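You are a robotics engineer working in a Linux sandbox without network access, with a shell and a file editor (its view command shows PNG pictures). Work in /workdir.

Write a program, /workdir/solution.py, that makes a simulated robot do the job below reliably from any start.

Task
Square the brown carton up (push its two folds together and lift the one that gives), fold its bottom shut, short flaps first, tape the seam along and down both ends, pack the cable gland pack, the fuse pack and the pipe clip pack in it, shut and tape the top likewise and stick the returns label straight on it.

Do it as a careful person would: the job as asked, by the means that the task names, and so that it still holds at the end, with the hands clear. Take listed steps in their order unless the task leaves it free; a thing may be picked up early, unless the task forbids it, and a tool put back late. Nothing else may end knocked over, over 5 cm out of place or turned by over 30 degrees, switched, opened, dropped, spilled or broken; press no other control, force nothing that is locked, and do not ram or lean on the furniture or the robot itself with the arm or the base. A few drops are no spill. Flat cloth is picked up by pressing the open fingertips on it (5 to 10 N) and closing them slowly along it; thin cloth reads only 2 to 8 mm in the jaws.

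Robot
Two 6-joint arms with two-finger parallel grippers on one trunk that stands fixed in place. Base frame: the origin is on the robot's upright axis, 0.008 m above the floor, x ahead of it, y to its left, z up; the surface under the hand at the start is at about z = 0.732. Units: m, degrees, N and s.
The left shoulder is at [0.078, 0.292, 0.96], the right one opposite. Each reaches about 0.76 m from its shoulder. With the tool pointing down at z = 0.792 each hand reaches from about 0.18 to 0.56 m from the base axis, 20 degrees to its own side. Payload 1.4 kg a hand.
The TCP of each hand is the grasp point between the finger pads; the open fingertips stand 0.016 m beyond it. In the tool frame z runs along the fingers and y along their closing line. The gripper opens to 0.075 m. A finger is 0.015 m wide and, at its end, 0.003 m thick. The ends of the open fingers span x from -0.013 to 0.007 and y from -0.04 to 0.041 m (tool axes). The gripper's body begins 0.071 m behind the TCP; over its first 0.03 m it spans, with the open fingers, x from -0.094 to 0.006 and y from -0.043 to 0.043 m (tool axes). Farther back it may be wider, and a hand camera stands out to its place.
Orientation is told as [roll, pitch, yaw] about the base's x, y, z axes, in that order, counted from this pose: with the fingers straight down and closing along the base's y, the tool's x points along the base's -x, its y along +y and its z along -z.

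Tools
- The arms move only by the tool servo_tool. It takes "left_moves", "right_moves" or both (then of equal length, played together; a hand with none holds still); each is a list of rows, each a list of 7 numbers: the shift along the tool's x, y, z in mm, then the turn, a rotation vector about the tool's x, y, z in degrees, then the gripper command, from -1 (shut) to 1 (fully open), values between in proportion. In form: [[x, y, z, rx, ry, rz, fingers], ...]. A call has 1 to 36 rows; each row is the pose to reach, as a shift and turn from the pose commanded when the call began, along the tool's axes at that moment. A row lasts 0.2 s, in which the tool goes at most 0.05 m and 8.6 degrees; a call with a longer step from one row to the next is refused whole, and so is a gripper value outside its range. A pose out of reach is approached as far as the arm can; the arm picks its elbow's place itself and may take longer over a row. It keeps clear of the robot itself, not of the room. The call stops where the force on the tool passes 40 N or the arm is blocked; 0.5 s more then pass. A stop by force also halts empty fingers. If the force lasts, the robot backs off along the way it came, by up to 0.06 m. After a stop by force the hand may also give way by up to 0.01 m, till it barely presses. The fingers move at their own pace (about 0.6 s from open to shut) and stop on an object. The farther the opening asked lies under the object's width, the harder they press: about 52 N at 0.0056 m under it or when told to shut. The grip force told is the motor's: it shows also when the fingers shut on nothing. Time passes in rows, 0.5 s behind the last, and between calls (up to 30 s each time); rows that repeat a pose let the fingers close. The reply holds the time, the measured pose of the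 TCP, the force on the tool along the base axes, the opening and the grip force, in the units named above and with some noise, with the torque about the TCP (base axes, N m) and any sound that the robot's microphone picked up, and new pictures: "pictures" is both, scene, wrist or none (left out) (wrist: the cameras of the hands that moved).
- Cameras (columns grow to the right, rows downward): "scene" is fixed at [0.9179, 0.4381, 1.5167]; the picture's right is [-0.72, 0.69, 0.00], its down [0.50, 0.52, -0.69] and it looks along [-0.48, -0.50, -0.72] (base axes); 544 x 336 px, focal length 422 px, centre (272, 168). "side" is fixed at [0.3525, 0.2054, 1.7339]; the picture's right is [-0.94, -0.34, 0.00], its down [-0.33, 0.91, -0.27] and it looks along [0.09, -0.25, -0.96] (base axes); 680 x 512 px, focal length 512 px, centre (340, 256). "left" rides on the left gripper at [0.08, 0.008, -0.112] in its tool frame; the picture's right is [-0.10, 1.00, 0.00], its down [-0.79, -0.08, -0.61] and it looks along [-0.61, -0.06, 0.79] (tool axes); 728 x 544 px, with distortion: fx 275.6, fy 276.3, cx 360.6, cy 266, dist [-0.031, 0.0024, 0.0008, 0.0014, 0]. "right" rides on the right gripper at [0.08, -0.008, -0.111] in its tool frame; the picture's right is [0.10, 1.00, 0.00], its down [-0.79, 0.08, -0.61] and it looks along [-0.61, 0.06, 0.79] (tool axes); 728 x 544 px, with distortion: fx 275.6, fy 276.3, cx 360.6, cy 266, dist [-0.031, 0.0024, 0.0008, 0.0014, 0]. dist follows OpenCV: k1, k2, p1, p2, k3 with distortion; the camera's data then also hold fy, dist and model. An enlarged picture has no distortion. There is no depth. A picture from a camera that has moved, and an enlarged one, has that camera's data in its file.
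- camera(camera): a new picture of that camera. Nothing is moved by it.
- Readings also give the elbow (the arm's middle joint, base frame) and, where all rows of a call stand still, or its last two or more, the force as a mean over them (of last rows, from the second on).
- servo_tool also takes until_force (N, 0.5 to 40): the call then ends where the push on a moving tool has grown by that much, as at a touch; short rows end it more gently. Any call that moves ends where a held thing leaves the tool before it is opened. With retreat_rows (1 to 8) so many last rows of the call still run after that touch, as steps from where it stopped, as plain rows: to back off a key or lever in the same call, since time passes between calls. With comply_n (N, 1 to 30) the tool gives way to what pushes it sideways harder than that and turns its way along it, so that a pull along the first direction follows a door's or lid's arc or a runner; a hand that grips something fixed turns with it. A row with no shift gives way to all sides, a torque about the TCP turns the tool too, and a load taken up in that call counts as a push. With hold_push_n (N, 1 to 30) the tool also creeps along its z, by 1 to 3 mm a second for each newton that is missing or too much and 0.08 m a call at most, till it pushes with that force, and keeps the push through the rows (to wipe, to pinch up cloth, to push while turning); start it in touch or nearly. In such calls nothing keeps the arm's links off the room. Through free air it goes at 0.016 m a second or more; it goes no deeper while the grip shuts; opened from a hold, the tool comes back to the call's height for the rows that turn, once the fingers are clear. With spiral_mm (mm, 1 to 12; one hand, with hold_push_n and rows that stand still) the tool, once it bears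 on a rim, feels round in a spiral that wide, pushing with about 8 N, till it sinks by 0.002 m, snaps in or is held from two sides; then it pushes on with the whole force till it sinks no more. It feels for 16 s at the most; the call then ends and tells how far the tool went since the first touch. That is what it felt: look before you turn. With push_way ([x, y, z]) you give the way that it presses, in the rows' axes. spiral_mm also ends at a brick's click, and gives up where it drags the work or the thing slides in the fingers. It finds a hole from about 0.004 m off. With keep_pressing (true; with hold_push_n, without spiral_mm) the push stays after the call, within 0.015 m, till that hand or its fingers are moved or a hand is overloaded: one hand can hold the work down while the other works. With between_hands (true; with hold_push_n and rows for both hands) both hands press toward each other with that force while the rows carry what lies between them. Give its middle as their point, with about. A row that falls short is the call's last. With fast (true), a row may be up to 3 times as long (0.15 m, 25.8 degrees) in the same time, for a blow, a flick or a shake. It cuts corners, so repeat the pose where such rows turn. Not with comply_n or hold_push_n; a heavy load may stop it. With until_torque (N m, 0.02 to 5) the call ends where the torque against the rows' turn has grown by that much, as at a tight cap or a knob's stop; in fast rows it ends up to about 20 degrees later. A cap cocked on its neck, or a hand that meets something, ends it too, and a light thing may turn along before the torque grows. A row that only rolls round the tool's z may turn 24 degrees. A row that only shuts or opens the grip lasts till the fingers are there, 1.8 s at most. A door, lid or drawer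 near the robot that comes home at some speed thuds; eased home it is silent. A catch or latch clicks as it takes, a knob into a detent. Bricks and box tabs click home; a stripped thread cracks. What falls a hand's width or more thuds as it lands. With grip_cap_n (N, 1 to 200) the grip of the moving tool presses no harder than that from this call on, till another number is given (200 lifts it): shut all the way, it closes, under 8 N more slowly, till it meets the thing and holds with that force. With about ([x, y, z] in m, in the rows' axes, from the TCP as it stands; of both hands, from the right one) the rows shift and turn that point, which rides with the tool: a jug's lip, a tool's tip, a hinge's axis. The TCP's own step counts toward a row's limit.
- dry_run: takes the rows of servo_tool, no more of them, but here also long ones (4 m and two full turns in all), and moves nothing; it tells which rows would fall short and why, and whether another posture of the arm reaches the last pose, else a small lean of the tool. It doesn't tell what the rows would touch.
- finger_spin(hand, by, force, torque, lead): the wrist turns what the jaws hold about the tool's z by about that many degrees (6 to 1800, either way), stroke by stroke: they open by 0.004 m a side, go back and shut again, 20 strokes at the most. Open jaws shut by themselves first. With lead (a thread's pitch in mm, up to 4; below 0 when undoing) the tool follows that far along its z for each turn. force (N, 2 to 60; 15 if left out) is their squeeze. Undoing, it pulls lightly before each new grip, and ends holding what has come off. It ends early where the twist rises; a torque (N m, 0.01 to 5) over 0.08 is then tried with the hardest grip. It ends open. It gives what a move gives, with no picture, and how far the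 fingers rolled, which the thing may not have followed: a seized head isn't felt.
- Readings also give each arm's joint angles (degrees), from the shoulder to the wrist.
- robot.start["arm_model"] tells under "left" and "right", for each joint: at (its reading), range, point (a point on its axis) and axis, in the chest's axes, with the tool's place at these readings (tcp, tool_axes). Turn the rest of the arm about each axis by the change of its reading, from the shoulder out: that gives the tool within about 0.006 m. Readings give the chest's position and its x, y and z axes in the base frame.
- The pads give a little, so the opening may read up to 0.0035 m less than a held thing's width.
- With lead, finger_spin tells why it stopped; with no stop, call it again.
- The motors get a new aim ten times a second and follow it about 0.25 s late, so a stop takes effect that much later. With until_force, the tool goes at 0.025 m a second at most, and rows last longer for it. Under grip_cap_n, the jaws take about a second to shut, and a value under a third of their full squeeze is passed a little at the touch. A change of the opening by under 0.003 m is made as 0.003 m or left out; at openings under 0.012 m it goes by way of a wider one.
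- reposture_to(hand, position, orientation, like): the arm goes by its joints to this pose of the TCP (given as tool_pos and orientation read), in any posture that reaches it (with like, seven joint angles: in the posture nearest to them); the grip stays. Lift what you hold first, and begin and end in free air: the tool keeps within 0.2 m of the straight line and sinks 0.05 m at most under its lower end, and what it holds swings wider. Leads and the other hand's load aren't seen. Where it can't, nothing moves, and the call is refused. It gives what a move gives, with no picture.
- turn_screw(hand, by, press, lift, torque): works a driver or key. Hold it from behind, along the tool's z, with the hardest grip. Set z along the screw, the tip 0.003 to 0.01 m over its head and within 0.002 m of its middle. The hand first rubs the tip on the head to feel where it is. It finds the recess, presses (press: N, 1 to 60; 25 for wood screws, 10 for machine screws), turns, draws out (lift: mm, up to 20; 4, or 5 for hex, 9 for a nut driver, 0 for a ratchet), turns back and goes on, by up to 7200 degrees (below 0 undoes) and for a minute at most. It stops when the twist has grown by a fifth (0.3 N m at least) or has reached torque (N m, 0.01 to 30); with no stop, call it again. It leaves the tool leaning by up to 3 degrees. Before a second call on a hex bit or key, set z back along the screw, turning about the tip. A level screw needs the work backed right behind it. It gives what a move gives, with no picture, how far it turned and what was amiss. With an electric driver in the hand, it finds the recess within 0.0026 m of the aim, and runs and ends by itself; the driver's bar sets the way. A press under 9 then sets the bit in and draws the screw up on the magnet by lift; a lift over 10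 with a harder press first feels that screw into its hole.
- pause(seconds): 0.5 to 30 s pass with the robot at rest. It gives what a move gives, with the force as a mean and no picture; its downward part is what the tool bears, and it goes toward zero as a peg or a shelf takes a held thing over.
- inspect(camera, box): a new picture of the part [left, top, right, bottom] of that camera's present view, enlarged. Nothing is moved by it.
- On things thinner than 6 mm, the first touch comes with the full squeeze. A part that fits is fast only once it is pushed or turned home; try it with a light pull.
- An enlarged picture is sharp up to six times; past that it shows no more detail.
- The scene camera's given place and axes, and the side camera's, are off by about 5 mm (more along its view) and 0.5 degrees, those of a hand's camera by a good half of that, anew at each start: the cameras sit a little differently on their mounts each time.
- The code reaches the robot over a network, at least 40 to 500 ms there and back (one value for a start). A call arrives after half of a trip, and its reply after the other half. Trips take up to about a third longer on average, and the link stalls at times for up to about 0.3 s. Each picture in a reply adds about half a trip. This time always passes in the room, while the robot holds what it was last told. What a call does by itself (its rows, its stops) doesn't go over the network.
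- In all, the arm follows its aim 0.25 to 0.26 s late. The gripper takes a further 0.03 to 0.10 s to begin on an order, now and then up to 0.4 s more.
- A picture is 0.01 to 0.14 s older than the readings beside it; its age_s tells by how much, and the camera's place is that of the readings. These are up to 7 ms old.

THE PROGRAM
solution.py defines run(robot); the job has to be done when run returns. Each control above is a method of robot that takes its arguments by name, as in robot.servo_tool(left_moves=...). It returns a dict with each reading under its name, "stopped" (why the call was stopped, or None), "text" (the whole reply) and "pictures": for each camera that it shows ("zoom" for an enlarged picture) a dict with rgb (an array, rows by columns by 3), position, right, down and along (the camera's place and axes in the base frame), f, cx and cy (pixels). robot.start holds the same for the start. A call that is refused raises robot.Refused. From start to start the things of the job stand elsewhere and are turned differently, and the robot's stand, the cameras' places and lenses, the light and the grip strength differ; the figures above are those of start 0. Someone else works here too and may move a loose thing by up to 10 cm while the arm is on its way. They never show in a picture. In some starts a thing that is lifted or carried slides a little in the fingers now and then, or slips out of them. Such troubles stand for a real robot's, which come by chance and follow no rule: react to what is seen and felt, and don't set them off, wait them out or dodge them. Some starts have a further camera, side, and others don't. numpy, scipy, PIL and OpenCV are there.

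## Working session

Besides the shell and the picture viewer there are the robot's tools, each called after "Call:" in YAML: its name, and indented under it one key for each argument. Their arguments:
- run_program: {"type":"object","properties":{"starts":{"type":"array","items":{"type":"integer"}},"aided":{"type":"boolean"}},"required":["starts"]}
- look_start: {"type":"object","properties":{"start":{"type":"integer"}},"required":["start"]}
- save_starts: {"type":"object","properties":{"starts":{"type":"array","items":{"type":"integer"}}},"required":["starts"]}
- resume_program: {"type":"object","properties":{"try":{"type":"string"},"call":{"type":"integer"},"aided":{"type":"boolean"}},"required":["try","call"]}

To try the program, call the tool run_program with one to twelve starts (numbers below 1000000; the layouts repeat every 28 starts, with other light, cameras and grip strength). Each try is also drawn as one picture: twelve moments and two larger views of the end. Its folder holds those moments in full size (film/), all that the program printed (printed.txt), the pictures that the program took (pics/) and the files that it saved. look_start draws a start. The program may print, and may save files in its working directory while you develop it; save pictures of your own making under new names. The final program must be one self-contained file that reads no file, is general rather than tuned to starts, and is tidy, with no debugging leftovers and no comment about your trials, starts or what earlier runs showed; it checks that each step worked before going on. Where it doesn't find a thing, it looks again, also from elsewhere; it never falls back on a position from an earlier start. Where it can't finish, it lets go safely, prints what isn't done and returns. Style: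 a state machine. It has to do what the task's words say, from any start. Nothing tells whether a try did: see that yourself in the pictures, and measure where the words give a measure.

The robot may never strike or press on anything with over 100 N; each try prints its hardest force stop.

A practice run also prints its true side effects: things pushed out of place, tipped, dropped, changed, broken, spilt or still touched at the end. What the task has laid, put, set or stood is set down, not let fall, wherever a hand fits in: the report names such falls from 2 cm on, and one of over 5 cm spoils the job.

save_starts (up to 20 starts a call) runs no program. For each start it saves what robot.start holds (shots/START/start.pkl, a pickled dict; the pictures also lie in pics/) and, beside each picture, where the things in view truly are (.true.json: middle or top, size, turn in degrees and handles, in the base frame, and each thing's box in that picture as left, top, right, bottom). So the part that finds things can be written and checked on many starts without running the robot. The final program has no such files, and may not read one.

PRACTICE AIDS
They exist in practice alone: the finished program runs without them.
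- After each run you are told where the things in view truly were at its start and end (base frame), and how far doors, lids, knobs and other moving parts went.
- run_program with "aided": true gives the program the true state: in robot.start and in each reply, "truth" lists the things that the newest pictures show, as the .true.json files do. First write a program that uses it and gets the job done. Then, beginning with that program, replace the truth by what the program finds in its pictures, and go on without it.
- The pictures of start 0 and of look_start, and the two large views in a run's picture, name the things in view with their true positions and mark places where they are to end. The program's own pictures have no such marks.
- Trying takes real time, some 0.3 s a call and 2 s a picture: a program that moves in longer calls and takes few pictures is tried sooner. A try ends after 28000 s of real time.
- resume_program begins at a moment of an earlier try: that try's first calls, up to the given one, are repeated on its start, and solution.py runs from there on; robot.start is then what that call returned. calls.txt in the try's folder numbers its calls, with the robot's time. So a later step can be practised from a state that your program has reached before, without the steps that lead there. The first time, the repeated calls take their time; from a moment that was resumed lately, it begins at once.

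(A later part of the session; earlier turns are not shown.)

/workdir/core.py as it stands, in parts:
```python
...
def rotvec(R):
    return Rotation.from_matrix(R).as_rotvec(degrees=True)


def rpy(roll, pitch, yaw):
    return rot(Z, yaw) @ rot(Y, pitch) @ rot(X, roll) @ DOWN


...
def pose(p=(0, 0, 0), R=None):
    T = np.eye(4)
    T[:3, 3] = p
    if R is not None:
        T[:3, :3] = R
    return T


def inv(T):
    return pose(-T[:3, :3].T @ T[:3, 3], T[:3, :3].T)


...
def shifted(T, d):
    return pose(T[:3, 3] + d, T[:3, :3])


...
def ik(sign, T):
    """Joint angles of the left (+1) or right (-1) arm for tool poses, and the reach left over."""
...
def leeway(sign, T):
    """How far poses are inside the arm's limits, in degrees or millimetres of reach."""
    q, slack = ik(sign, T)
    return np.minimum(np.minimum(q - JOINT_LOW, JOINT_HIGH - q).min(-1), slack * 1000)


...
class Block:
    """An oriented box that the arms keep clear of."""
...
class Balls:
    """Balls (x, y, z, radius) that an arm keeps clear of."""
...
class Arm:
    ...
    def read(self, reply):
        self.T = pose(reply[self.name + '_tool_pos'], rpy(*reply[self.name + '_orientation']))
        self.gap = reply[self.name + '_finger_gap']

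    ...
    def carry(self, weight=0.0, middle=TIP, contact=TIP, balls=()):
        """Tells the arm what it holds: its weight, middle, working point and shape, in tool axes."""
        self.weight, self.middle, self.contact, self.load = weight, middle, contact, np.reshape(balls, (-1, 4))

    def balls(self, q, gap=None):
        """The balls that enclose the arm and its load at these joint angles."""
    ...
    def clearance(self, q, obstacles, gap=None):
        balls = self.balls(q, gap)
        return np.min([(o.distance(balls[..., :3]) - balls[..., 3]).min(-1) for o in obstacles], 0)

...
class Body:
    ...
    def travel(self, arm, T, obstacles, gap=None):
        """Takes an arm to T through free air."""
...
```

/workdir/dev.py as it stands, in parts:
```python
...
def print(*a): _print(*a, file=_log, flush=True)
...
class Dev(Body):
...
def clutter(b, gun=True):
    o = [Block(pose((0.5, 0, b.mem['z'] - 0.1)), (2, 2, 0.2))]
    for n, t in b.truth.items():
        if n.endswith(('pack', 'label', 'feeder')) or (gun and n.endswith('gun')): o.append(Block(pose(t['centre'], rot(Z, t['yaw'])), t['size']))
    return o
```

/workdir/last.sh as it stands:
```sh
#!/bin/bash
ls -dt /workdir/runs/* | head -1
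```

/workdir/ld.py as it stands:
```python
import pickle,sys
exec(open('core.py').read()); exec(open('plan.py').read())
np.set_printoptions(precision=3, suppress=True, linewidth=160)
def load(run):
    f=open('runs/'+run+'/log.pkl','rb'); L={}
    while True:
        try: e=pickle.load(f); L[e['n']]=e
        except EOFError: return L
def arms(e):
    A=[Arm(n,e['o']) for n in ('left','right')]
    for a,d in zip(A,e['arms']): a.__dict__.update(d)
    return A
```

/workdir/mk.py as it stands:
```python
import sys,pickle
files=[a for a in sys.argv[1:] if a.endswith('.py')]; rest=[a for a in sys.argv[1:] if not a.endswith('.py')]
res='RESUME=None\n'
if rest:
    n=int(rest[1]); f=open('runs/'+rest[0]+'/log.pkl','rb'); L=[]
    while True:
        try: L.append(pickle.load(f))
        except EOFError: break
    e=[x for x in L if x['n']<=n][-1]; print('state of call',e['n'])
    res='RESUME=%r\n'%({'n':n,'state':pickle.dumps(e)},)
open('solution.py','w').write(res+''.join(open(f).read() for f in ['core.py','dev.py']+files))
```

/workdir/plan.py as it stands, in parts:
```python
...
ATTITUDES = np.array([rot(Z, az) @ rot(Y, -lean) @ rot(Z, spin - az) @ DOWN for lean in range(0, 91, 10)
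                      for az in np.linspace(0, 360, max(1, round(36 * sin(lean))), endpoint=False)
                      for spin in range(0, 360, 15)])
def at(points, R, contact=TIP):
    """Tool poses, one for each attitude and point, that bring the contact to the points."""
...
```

Call:
run_program:
  starts: [22]
  aided: true

```text
start 22: the program ran to its end; ended at 68 s after 250 calls; force stops 0; side effects: none; picture: runs/054_start22/film.png
truly, at the start (base frame, m): brown carton middle [0.388, 0.018, 0.744], turned -83.0 degrees; cable gland pack middle [0.334, 0.222, 0.762], turned -67.0 degrees; brown carton inside top [0.344, 0.013, 0.821], turned -83.0 degrees; fuse pack middle [0.437, 0.199, 0.752], turned -172.0 degrees; pipe clip pack middle [0.287, 0.366, 0.761], turned -46.0 degrees; returns label middle [0.553, 0.252, 0.817], turned -97.0 degrees; brown carton front bottom flap middle [0.3, 0.008, 0.744], turned to 0.0 degrees (shut 90.0, open 0.0); brown carton left bottom flap middle [0.299, 0.043, 0.751], turned to 0.0 degrees (shut 90.0, open 0.0); brown carton back bottom flap middle [0.318, -0.141, 0.753], turned to 0.0 degrees (shut 90.0, open 0.0); brown carton right bottom flap middle [0.326, -0.176, 0.747], turned to -0.0 degrees (shut 90.0, open 0.0); brown carton left wall middle [0.384, 0.053, 0.751], turned to 2.0 degrees (shut 90.0, open 0.0); brown carton back wall middle [0.406, -0.13, 0.753], turned to 178.0 degrees (shut 90.0, open 0.0); brown carton right wall middle [0.411, -0.166, 0.747], turned to 2.0 degrees (shut 90.0, open 0.0); brown carton front top flap middle [0.476, 0.029, 0.744], turned to 0.0 degrees (shut 90.0, open 0.0); brown carton left top flap middle [0.468, 0.064, 0.751], turned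 to 0.0 degrees (shut 90.0, open 0.0); brown carton back top flap middle [0.494, -0.12, 0.753], turned to 0.0 degrees (shut 90.0, open 0.0)
truly, at the end (base frame, m): brown carton middle [0.388, 0.018, 0.744], turned -83.0 degrees; cable gland pack middle [0.334, 0.222, 0.762], turned -67.0 degrees; brown carton inside top [0.344, 0.013, 0.821], turned -83.0 degrees; fuse pack middle [0.437, 0.199, 0.752], turned -172.0 degrees; pipe clip pack middle [0.287, 0.366, 0.761], turned -46.0 degrees; returns label middle [0.553, 0.252, 0.817], turned -97.0 degrees; brown carton front bottom flap middle [0.3, 0.008, 0.744], turned to 0.0 degrees (shut 90.0, open 0.0); brown carton left bottom flap middle [0.299, 0.043, 0.751], turned to 0.0 degrees (shut 90.0, open 0.0); brown carton back bottom flap middle [0.318, -0.141, 0.753], turned to 0.0 degrees (shut 90.0, open 0.0); brown carton right bottom flap middle [0.326, -0.176, 0.747], turned to -0.0 degrees (shut 90.0, open 0.0); brown carton left wall middle [0.384, 0.053, 0.751], turned to 2.0 degrees (shut 90.0, open 0.0); brown carton back wall middle [0.406, -0.13, 0.753], turned to 178.0 degrees (shut 90.0, open 0.0); brown carton right wall middle [0.411, -0.166, 0.747], turned to 2.0 degrees (shut 90.0, open 0.0); brown carton front top flap middle [0.476, 0.029, 0.744], turned to 0.0 degrees (shut 90.0, open 0.0); brown carton left top flap middle [0.468, 0.064, 0.751], turned to 0.0 degrees (shut 90.0, open 0.0); brown carton back top flap middle [0.494, -0.12, 0.753], turned to 0.0 degrees (shut 90.0, open 0.0)
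truly, parts that move: brown carton front bottom flap turns from 90 (shut) to 0 (open) degrees: 0 at the start, 0 to 0 on the way, 0 at the end; brown carton left bottom flap turns from 90 (shut) to 0 (open) degrees: 0 at the start, 0 to 0 on the way, 0 at the end; brown carton back bottom flap turns from 90 (shut) to 0 (open) degrees: 0 at the start, 0 to 0 on the way, 0 at the end; brown carton right bottom flap turns from 90 (shut) to 0 (open) degrees: -0 at the start, -0 to -0 on the way, -0 at the end; brown carton left wall turns from 90 (shut) to 0 (open) degrees: 2 at the start, 2 to 2 on the way, 2 at the end; brown carton back wall turns from 90 (shut) to 0 (open) degrees: 178 at the start, 178 to 178 on the way, 178 at the end; brown carton right wall turns from 90 (shut) to 0 (open) degrees: 2 at the start, 2 to 2 on the way, 2 at the end; brown carton front top flap turns from 90 (shut) to 0 (open) degrees: 0 at the start, 0 to 0 on the way, 0 at the end
```

```bash
cd /workdir && cat $(./last.sh)/log.txt | cut -c1-700
```

```text
every row is in reach
```

```bash
cd /workdir && cat > guard.py <<'E'
exec(open('ld.py').read())
out=pickle.load(open('runs/054_start22/guard.pkl','rb'))
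L,R=arms(load('042_start22')[70]); L.carry(); R.carry()
part=np.array(['tip']*3+['fing']*7+['tip']*3+['fing']*7+['rail']*9+['motor']*4+['stalk']*4+['cam','lump']+['j5']*2+['fore']*7)
print([t[:300] for _,_,t in out if 'reach' not in t[:25] or 'every' not in t][:2])
import collections
res=collections.defaultdict(list)
for P,S,t in out:
    m=re.search(r'row (\d+): the arm would meet the other',t); f=re.search(r'\d+',t)
    if 'every row' in t: k=len(S)-1; tag='free'
    elif m: k=int(f.group())-1; tag='block'
    else: continue
    if k==0: continue
    a,b=L.balls(ik(1,shifted(P[0],S[k]*Y))[0],0.075),R.balls(ik(-1,shifted(P[1],-S[k]*Y))[0],0.075)
    d=cdist(a[:,:3],b[:,:3])-a[:,3:]-b[:,3]; i,j=np.unravel_index(d.argmin(),d.shape)
    res[tuple(sorted((str(part[i]),str(part[j])))),tag].append(int(d.min()*1000))
for k in sorted(res): print(k,sorted(res[k]))
E
python3 guard.py | cut -c1-400
```

```text
['right hand would fall short: row 1 (row 1: joint 4 at its end (1 is at the shoulder); short by 0.039 m and 105.0 degrees; another posture of the arm reaches the last pose)', "left hand would fall short: row 1, 2, 3, 4, 5, 6, 7, 8, 9, 10, 11, 12, 13, 14, 15, 16, 17, 18, 19, 20, 21, 22, 23, 24, 25, 26, 27, 28, 29, 30, 31, 32, 33, 34, 35, 36 (row 1: the arm would meet the robot's body; short by 0.0
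(('cam', 'fing'), 'free') [-21, -11, -9, -5, -1, 6]
(('cam', 'j5'), 'free') [-27, -25, -10, 4, 15, 18]
(('cam', 'lump'), 'free') [-2]
(('cam', 'motor'), 'free') [-44, -28, -25, -5, 25]
(('cam', 'rail'), 'free') [-24, -17, -15, -11, 2, 11]
(('cam', 'stalk'), 'free') [-14]
(('cam', 'tip'), 'free') [-3]
(('fing', 'fing'), 'free') [-20, -20, -19, -18, -18, -18, -18, -18, -17, -17, -17, -17, -16, -15, -15, -15, -15, -15, -15, -14, -14, -13, -12, -11, -11, -11, -10, -10, -7, -6, -5, -5, -4, -4, -4, -3, -2, -1, -1, -1, 0, 1, 4, 4, 7, 10]
(('fing', 'j5'), 'free') [-43, -40, -34, -29, -26, -25, -24, -24, -22, -22, -14, -14, 0, 5, 8]
(('fing', 'lump'), 'free') [-25, -22, -20, -19, -17, -16, -13]
(('fing', 'motor'), 'free') [-43, -35, -35, -35, -30, -29, -27, -27, -27, -24, -23]
(('fing', 'rail'), 'free') [-29, -29, -26, -24, -24, -24, -24, -22, -21, -21, -20, -19, -18, -18, -17, -17, -17, -17, -17, -16, -16, -16, -16, -15, -15, -14, -14, -14, -13, -12, -12, -10, -8, -7, -6, -5, -4, 0, 0, 2, 4]
(('fing', 'stalk'), 'free') [-17, -17, -16, -13, -12, 1]
(('fing', 'tip'), 'free') [-17, -17, -16, -15, -15, -14, -14, -13, -13, -13, -13, -11, -11, -11, -10, -10, -9, -9, -7, -7, -7, -6, -5, -3, -1, 0, 0, 3, 6, 10, 12]
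(('j5', 'j5'), 'free') [-67, -58, -53, -44, -42, -40, -37, -35, -34, -33, -29, -14]
(('j5', 'lump'), 'free') [-43]
(('j5', 'motor'), 'free') [-49, -42, -40, -36, -35]
(('j5', 'rail'), 'free') [-48, -44, -37, -36, -33, -11, 10]
(('j5', 'stalk'), 'free') [-41, -32, -18, -6]
(('j5', 'tip'), 'free') [17]
(('lump', 'rail'), 'free') [-35, -25]
(('lump', 'tip'), 'free') [-2]
(('motor', 'rail'), 'free') [-39]
(('motor', 'tip'), 'free') [-29]
(('rail', 'rail'), 'free') [-28, -25, -25, -24, -20, -16, -8]
(('rail', 'stalk'), 'free') [-18]
(('rail', 'tip'), 'free') [-21, -20, -16, -12, -7, 1, 1, 2, 4]
(('tip', 'tip'), 'free') [-7, -7, -4, -1, 1, 2, 3, 6, 8, 16]
```

```bash
cd /workdir && cat > e10.py <<'E'
def run(robot):
    b = Dev(robot); rng = np.random.default_rng(1); out = []; L, R = b.arms; b.mem['z'] = 0.78; O = clutter(b) + [Block(pose((0.75, -0.2, 0.9)), (0.3, 0.5, 0.3))]
    b.travel(R, pose([0.4, -0.4, 1.05], rpy(0, -50, 0)), O)
    for i in range(18):
        p = np.array([rng.uniform(0.33, 0.45), rng.uniform(-0.1, 0.08), rng.uniform(0.92, 1.0)])
        T = at(p, ATTITUDES[rng.integers(0, len(ATTITUDES), 200)])[:, 0]; T = T[leeway(1, T) > 15]; T = T[L.clearance(ik(1, T)[0], O) > 0.02]
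        b.travel(L, T[0], O, 0.02); BL = [Balls(L.balls(ik(1, L.T)[0]))]; n = 0
        for _ in range(400):
            T = at(BL[0].balls[rng.integers(0, 44), :3] + rng.normal(0, 0.06, 3), ATTITUDES[rng.integers(0, len(ATTITUDES), 60)])[:, 0]
            far = T.copy(); far[:, 1, 3] -= 0.25; T = T[(leeway(-1, T) > 10) & (leeway(-1, far) > 10)]
            if not len(T): continue
            S = np.arange(0.25, 0, -0.003); P = np.array([shifted(T[0], -s * Y) for s in S]); D = R.clearance(ik(-1, P)[0], BL)
            if D[0] < 0.07 or D.min() > 0.0: continue
            P = P[np.argmax(D < 0.07):][:36]
            r = robot.dry_run(right_moves=[[*(1000 * M[:3, 3]).tolist(), *rotvec(M[:3, :3]).tolist(), 1.0] for M in inv(R.command) @ P])
            out.append((L.T, P, r['text'])); n += 1
            if n == 25: break
    pickle.dump(out, open('guard.pkl', 'wb'))
E
python3 mk.py plan.py e10.py; python3 - <<'E'
s=open('/workdir/guard.py').read()
s=s.replace('054','055').replace("L.balls(ik(1,shifted(P[0],S[k]*Y))[0],0.075),R.balls(ik(-1,shifted(P[1],-S[k]*Y))[0],0.075)","L.balls(ik(1,P)[0],0.02),R.balls(ik(-1,S[k])[0],0.075)").replace("print([t[:300]","#")
open('/workdir/guard.py','w').write(s)
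E
```

```text
(no output)
```

Call:
run_program:
  starts: [22]
  aided: true

```text
start 22: the program ran to its end; ended at 177 s after 469 calls; force stops 0; side effects: none; picture: runs/055_start22/film.png
truly, at the start (base frame, m): brown carton middle [0.388, 0.018, 0.744], turned -83.0 degrees; cable gland pack middle [0.334, 0.222, 0.762], turned -67.0 degrees; brown carton inside top [0.344, 0.013, 0.821], turned -83.0 degrees; fuse pack middle [0.437, 0.199, 0.752], turned -172.0 degrees; pipe clip pack middle [0.287, 0.366, 0.761], turned -46.0 degrees; returns label middle [0.553, 0.252, 0.817], turned -97.0 degrees; brown carton front bottom flap middle [0.3, 0.008, 0.744], turned to 0.0 degrees (shut 90.0, open 0.0); brown carton left bottom flap middle [0.299, 0.043, 0.751], turned to 0.0 degrees (shut 90.0, open 0.0); brown carton back bottom flap middle [0.318, -0.141, 0.753], turned to 0.0 degrees (shut 90.0, open 0.0); brown carton right bottom flap middle [0.326, -0.176, 0.747], turned to -0.0 degrees (shut 90.0, open 0.0); brown carton left wall middle [0.384, 0.053, 0.751], turned to 2.0 degrees (shut 90.0, open 0.0); brown carton back wall middle [0.406, -0.13, 0.753], turned to 178.0 degrees (shut 90.0, open 0.0); brown carton right wall middle [0.411, -0.166, 0.747], turned to 2.0 degrees (shut 90.0, open 0.0); brown carton front top flap middle [0.476, 0.029, 0.744], turned to 0.0 degrees (shut 90.0, open 0.0); brown carton left top flap middle [0.468, 0.064, 0.751], turned to 0.0 degrees (shut 90.0, open 0.0); brown carton back top flap middle [0.494, -0.12, 0.753], turned to 0.0 degrees (shut 90.0, open 0.0)
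truly, at the end (base frame, m): brown carton middle [0.388, 0.018, 0.744], turned -83.0 degrees; cable gland pack middle [0.334, 0.222, 0.762], turned -67.0 degrees; brown carton inside top [0.344, 0.013, 0.821], turned -83.0 degrees; fuse pack middle [0.437, 0.199, 0.752], turned -172.0 degrees; pipe clip pack middle [0.287, 0.366, 0.761], turned -46.0 degrees; returns label middle [0.553, 0.252, 0.817], turned -97.0 degrees; brown carton back wall middle [0.406, -0.13, 0.753], turned to 178.0 degrees (shut 90.0, open 0.0); brown carton left wall middle [0.384, 0.053, 0.751], turned to 2.0 degrees (shut 90.0, open 0.0); brown carton back bottom flap middle [0.318, -0.141, 0.753], turned to 0.0 degrees (shut 90.0, open 0.0); brown carton front bottom flap middle [0.3, 0.008, 0.744], turned to 0.0 degrees (shut 90.0, open 0.0); brown carton back top flap middle [0.494, -0.12, 0.753], turned to 0.0 degrees (shut 90.0, open 0.0); brown carton front top flap middle [0.476, 0.029, 0.744], turned to 0.0 degrees (shut 90.0, open 0.0); brown carton left bottom flap middle [0.299, 0.043, 0.751], turned to 0.0 degrees (shut 90.0, open 0.0); brown carton right wall middle [0.411, -0.166, 0.747], turned to 2.0 degrees (shut 90.0, open 0.0); brown carton left top flap middle [0.468, 0.064, 0.751], turned to 0.0 degrees (shut 90.0, open 0.0); brown carton right bottom flap middle [0.326, -0.176, 0.747], turned to -0.0 degrees (shut 90.0, open 0.0)
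truly, parts that move: brown carton front bottom flap turns from 90 (shut) to 0 (open) degrees: 0 at the start, 0 to 0 on the way, 0 at the end; brown carton left bottom flap turns from 90 (shut) to 0 (open) degrees: 0 at the start, 0 to 0 on the way, 0 at the end; brown carton back bottom flap turns from 90 (shut) to 0 (open) degrees: 0 at the start, 0 to 0 on the way, 0 at the end; brown carton right bottom flap turns from 90 (shut) to 0 (open) degrees: -0 at the start, -0 to -0 on the way, -0 at the end; brown carton left wall turns from 90 (shut) to 0 (open) degrees: 2 at the start, 2 to 2 on the way, 2 at the end; brown carton back wall turns from 90 (shut) to 0 (open) degrees: 178 at the start, 178 to 178 on the way, 178 at the end; brown carton right wall turns from 90 (shut) to 0 (open) degrees: 2 at the start, 2 to 2 on the way, 2 at the end; brown carton front top flap turns from 90 (shut) to 0 (open) degrees: 0 at the start, 0 to 0 on the way, 0 at the end
```

```bash
cd /workdir && cat $(./last.sh)/log.txt | cut -c1-200 | head; python3 guard.py | cut -c1-300
```

```text
(('cam', 'cam'), 'free') [-1, 29]
(('cam', 'fing'), 'free') [-19, -17, -15, -13, -13, -6, -5, -5, -1, 3, 5, 6, 10, 15, 17, 21]
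(('cam', 'fore'), 'block') [1]
(('cam', 'fore'), 'free') [22, 25]
(('cam', 'j5'), 'block') [-20, -10, -10, -9, -9, -9, -7, -6]
(('cam', 'j5'), 'free') [-15, -14, -7, -7, -2, 4, 17, 18]
(('cam', 'motor'), 'block') [-8]
(('cam', 'motor'), 'free') [2, 7, 20]
(('cam', 'rail'), 'free') [-24, -20, -18, -17, -13, -10, -3, -2, 0, 3, 7, 26]
(('cam', 'stalk'), 'free') [-11, -9, 16]
(('cam', 'tip'), 'free') [-19, -17, -15, -14, 58]
(('fing', 'fing'), 'block') [-14]
(('fing', 'fing'), 'free') [-22, -22, -22, -20, -20, -19, -19, -19, -19, -19, -18, -17, -17, -17, -17, -17, -17, -16, -16, -15, -15, -14, -13, -12, -12, -12, -11, -10, -10, -10, -9, -8, -8, -7, -6, -6, -5, -3, -3, -1, 0, 0, 2, 5, 6, 7, 8, 20]
(('fing', 'fore'), 'block') [-3, 0, 7, 9, 9, 15, 15]
(('fing', 'fore'), 'free') [-1, 8, 11, 13, 19]
(('fing', 'j5'), 'block') [-15, -14, -13, -13, -13, -13, -12, -11, -11, -10, -9, -8, -8, -7, -6, -6, -5, -5, -5, -4, -4, -4, -3, -3, -2, -2, -2, -2, -2, -2, -2, -2, -1, -1, -1, -1, 0, 0, 0, 0, 0, 0, 0, 0, 0, 0, 0, 0, 1, 1, 1, 1, 1, 1, 2, 2, 2, 4]
(('fing', 'j5'), 'free') [-7, -5, -3, 0, 1, 1, 2, 4, 5, 8, 11, 14, 18, 30]
(('fing', 'lump'), 'free') [-15, -13, -7, -7, 0]
(('fing', 'motor'), 'block') [-8, -3, 0]
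(('fing', 'motor'), 'free') [-9, 1, 5, 8, 9]
(('fing', 'rail'), 'block') [-13]
(('fing', 'rail'), 'free') [-26, -23, -22, -21, -21, -20, -20, -18, -17, -17, -17, -16, -15, -14, -13, -12, -12, -9, -7, -6, -6, -2, -1, 0, 1, 3, 4, 4, 4, 8, 9, 11, 13]
(('fing', 'stalk'), 'free') [-10]
(('fing', 'tip'), 'block') [-13]
(('fing', 'tip'), 'free') [-18, -15, -15, -15, -15, -15, -13, -12, -12, -12, -12, -11, -11, -11, -11, -10, -10, -10, -9, -9, -9, -9, -9, -8, -7, -7, -7, -6, -6, -5, -5, -5, -5, -5, -4, -4, -4, -3, -3, -2, -2, -1, -1, -1, 0, 0, 1, 2, 3, 7, 14, 19, 28]
(('fore', 'j5'), 'block') [7]
(('fore', 'rail'), 'block') [4]
(('fore', 'tip'), 'block') [-5, -4, -4, -2, 7, 7, 10, 10, 14]
(('fore', 'tip'), 'free') [-2, 7, 14, 14, 17, 29]
(('j5', 'j5'), 'block') [-20, -19, -15, -14, -13, -12, -12, -11, -10, -10, -9, -8, -7, -7, 0]
(('j5', 'j5'), 'free') [-4, 3]
(('j5', 'lump'), 'block') [-17, -4]
(('j5', 'lump'), 'free') [-1]
(('j5', 'motor'), 'block') [-15, -8, -8, -7]
(('j5', 'rail'), 'block') [-14, -8, -6, -6, -5, -4, -4]
(('j5', 'rail'), 'free') [-8, -1, 1]
(('j5', 'tip'), 'block') [-13, -10, -10, -8, -7, -7, -6, -6, -3, -2, -1, 0, 0, 1, 3, 7, 8, 12]
(('j5', 'tip'), 'free') [-8, -7, -1, 3, 3, 6, 11, 11, 20, 24]
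(('lump', 'rail'), 'free') [-9]
(('lump', 'tip'), 'free') [-13, -9, 7]
(('motor', 'tip'), 'block') [-7, 0, 3]
(('motor', 'tip'), 'free') [-10, -4, -1, 1, 2, 4, 9, 13, 22, 42]
(('rail', 'rail'), 'free') [17]
(('rail', 'tip'), 'block') [-15]
(('rail', 'tip'), 'free') [-21, -19, -18, -18, -16, -15, -13, -13, -13, -13, -12, -12, -11, -11, -11, -10, -9, -8, -7, -6, -6, -3, -2, 0, 0, 1, 4, 7, 8, 8, 9, 9, 13, 15, 18, 23, 48]
(('stalk', 'tip'), 'free') [11, 19]
(('tip', 'tip'), 'free') [-14, -13, -12, -11, -9, -9, -5, -2, -2, -1, -1, 4]
```

```bash
cd /workdir && ls
```

```text
base.py
camerr.py
core.py
dev.py
e1.py
e10.py
e2.py
e3.py
e4.py
e5.py
e6.py
e7.py
e8.py
e9.py
fake.py
fr.py
g.py
guard.py
k1.py
k2.py
kin.py
last.sh
ld.py
log.pkl
log.txt
mk.py
mont.py
pics
plan.py
runs
s1.py
s2.py
s3.py
s4.py
s5.py
s6.py
sheet.py
shots
show.sh
solution.py
start0
summ.py
top.py
v
viz.py
```

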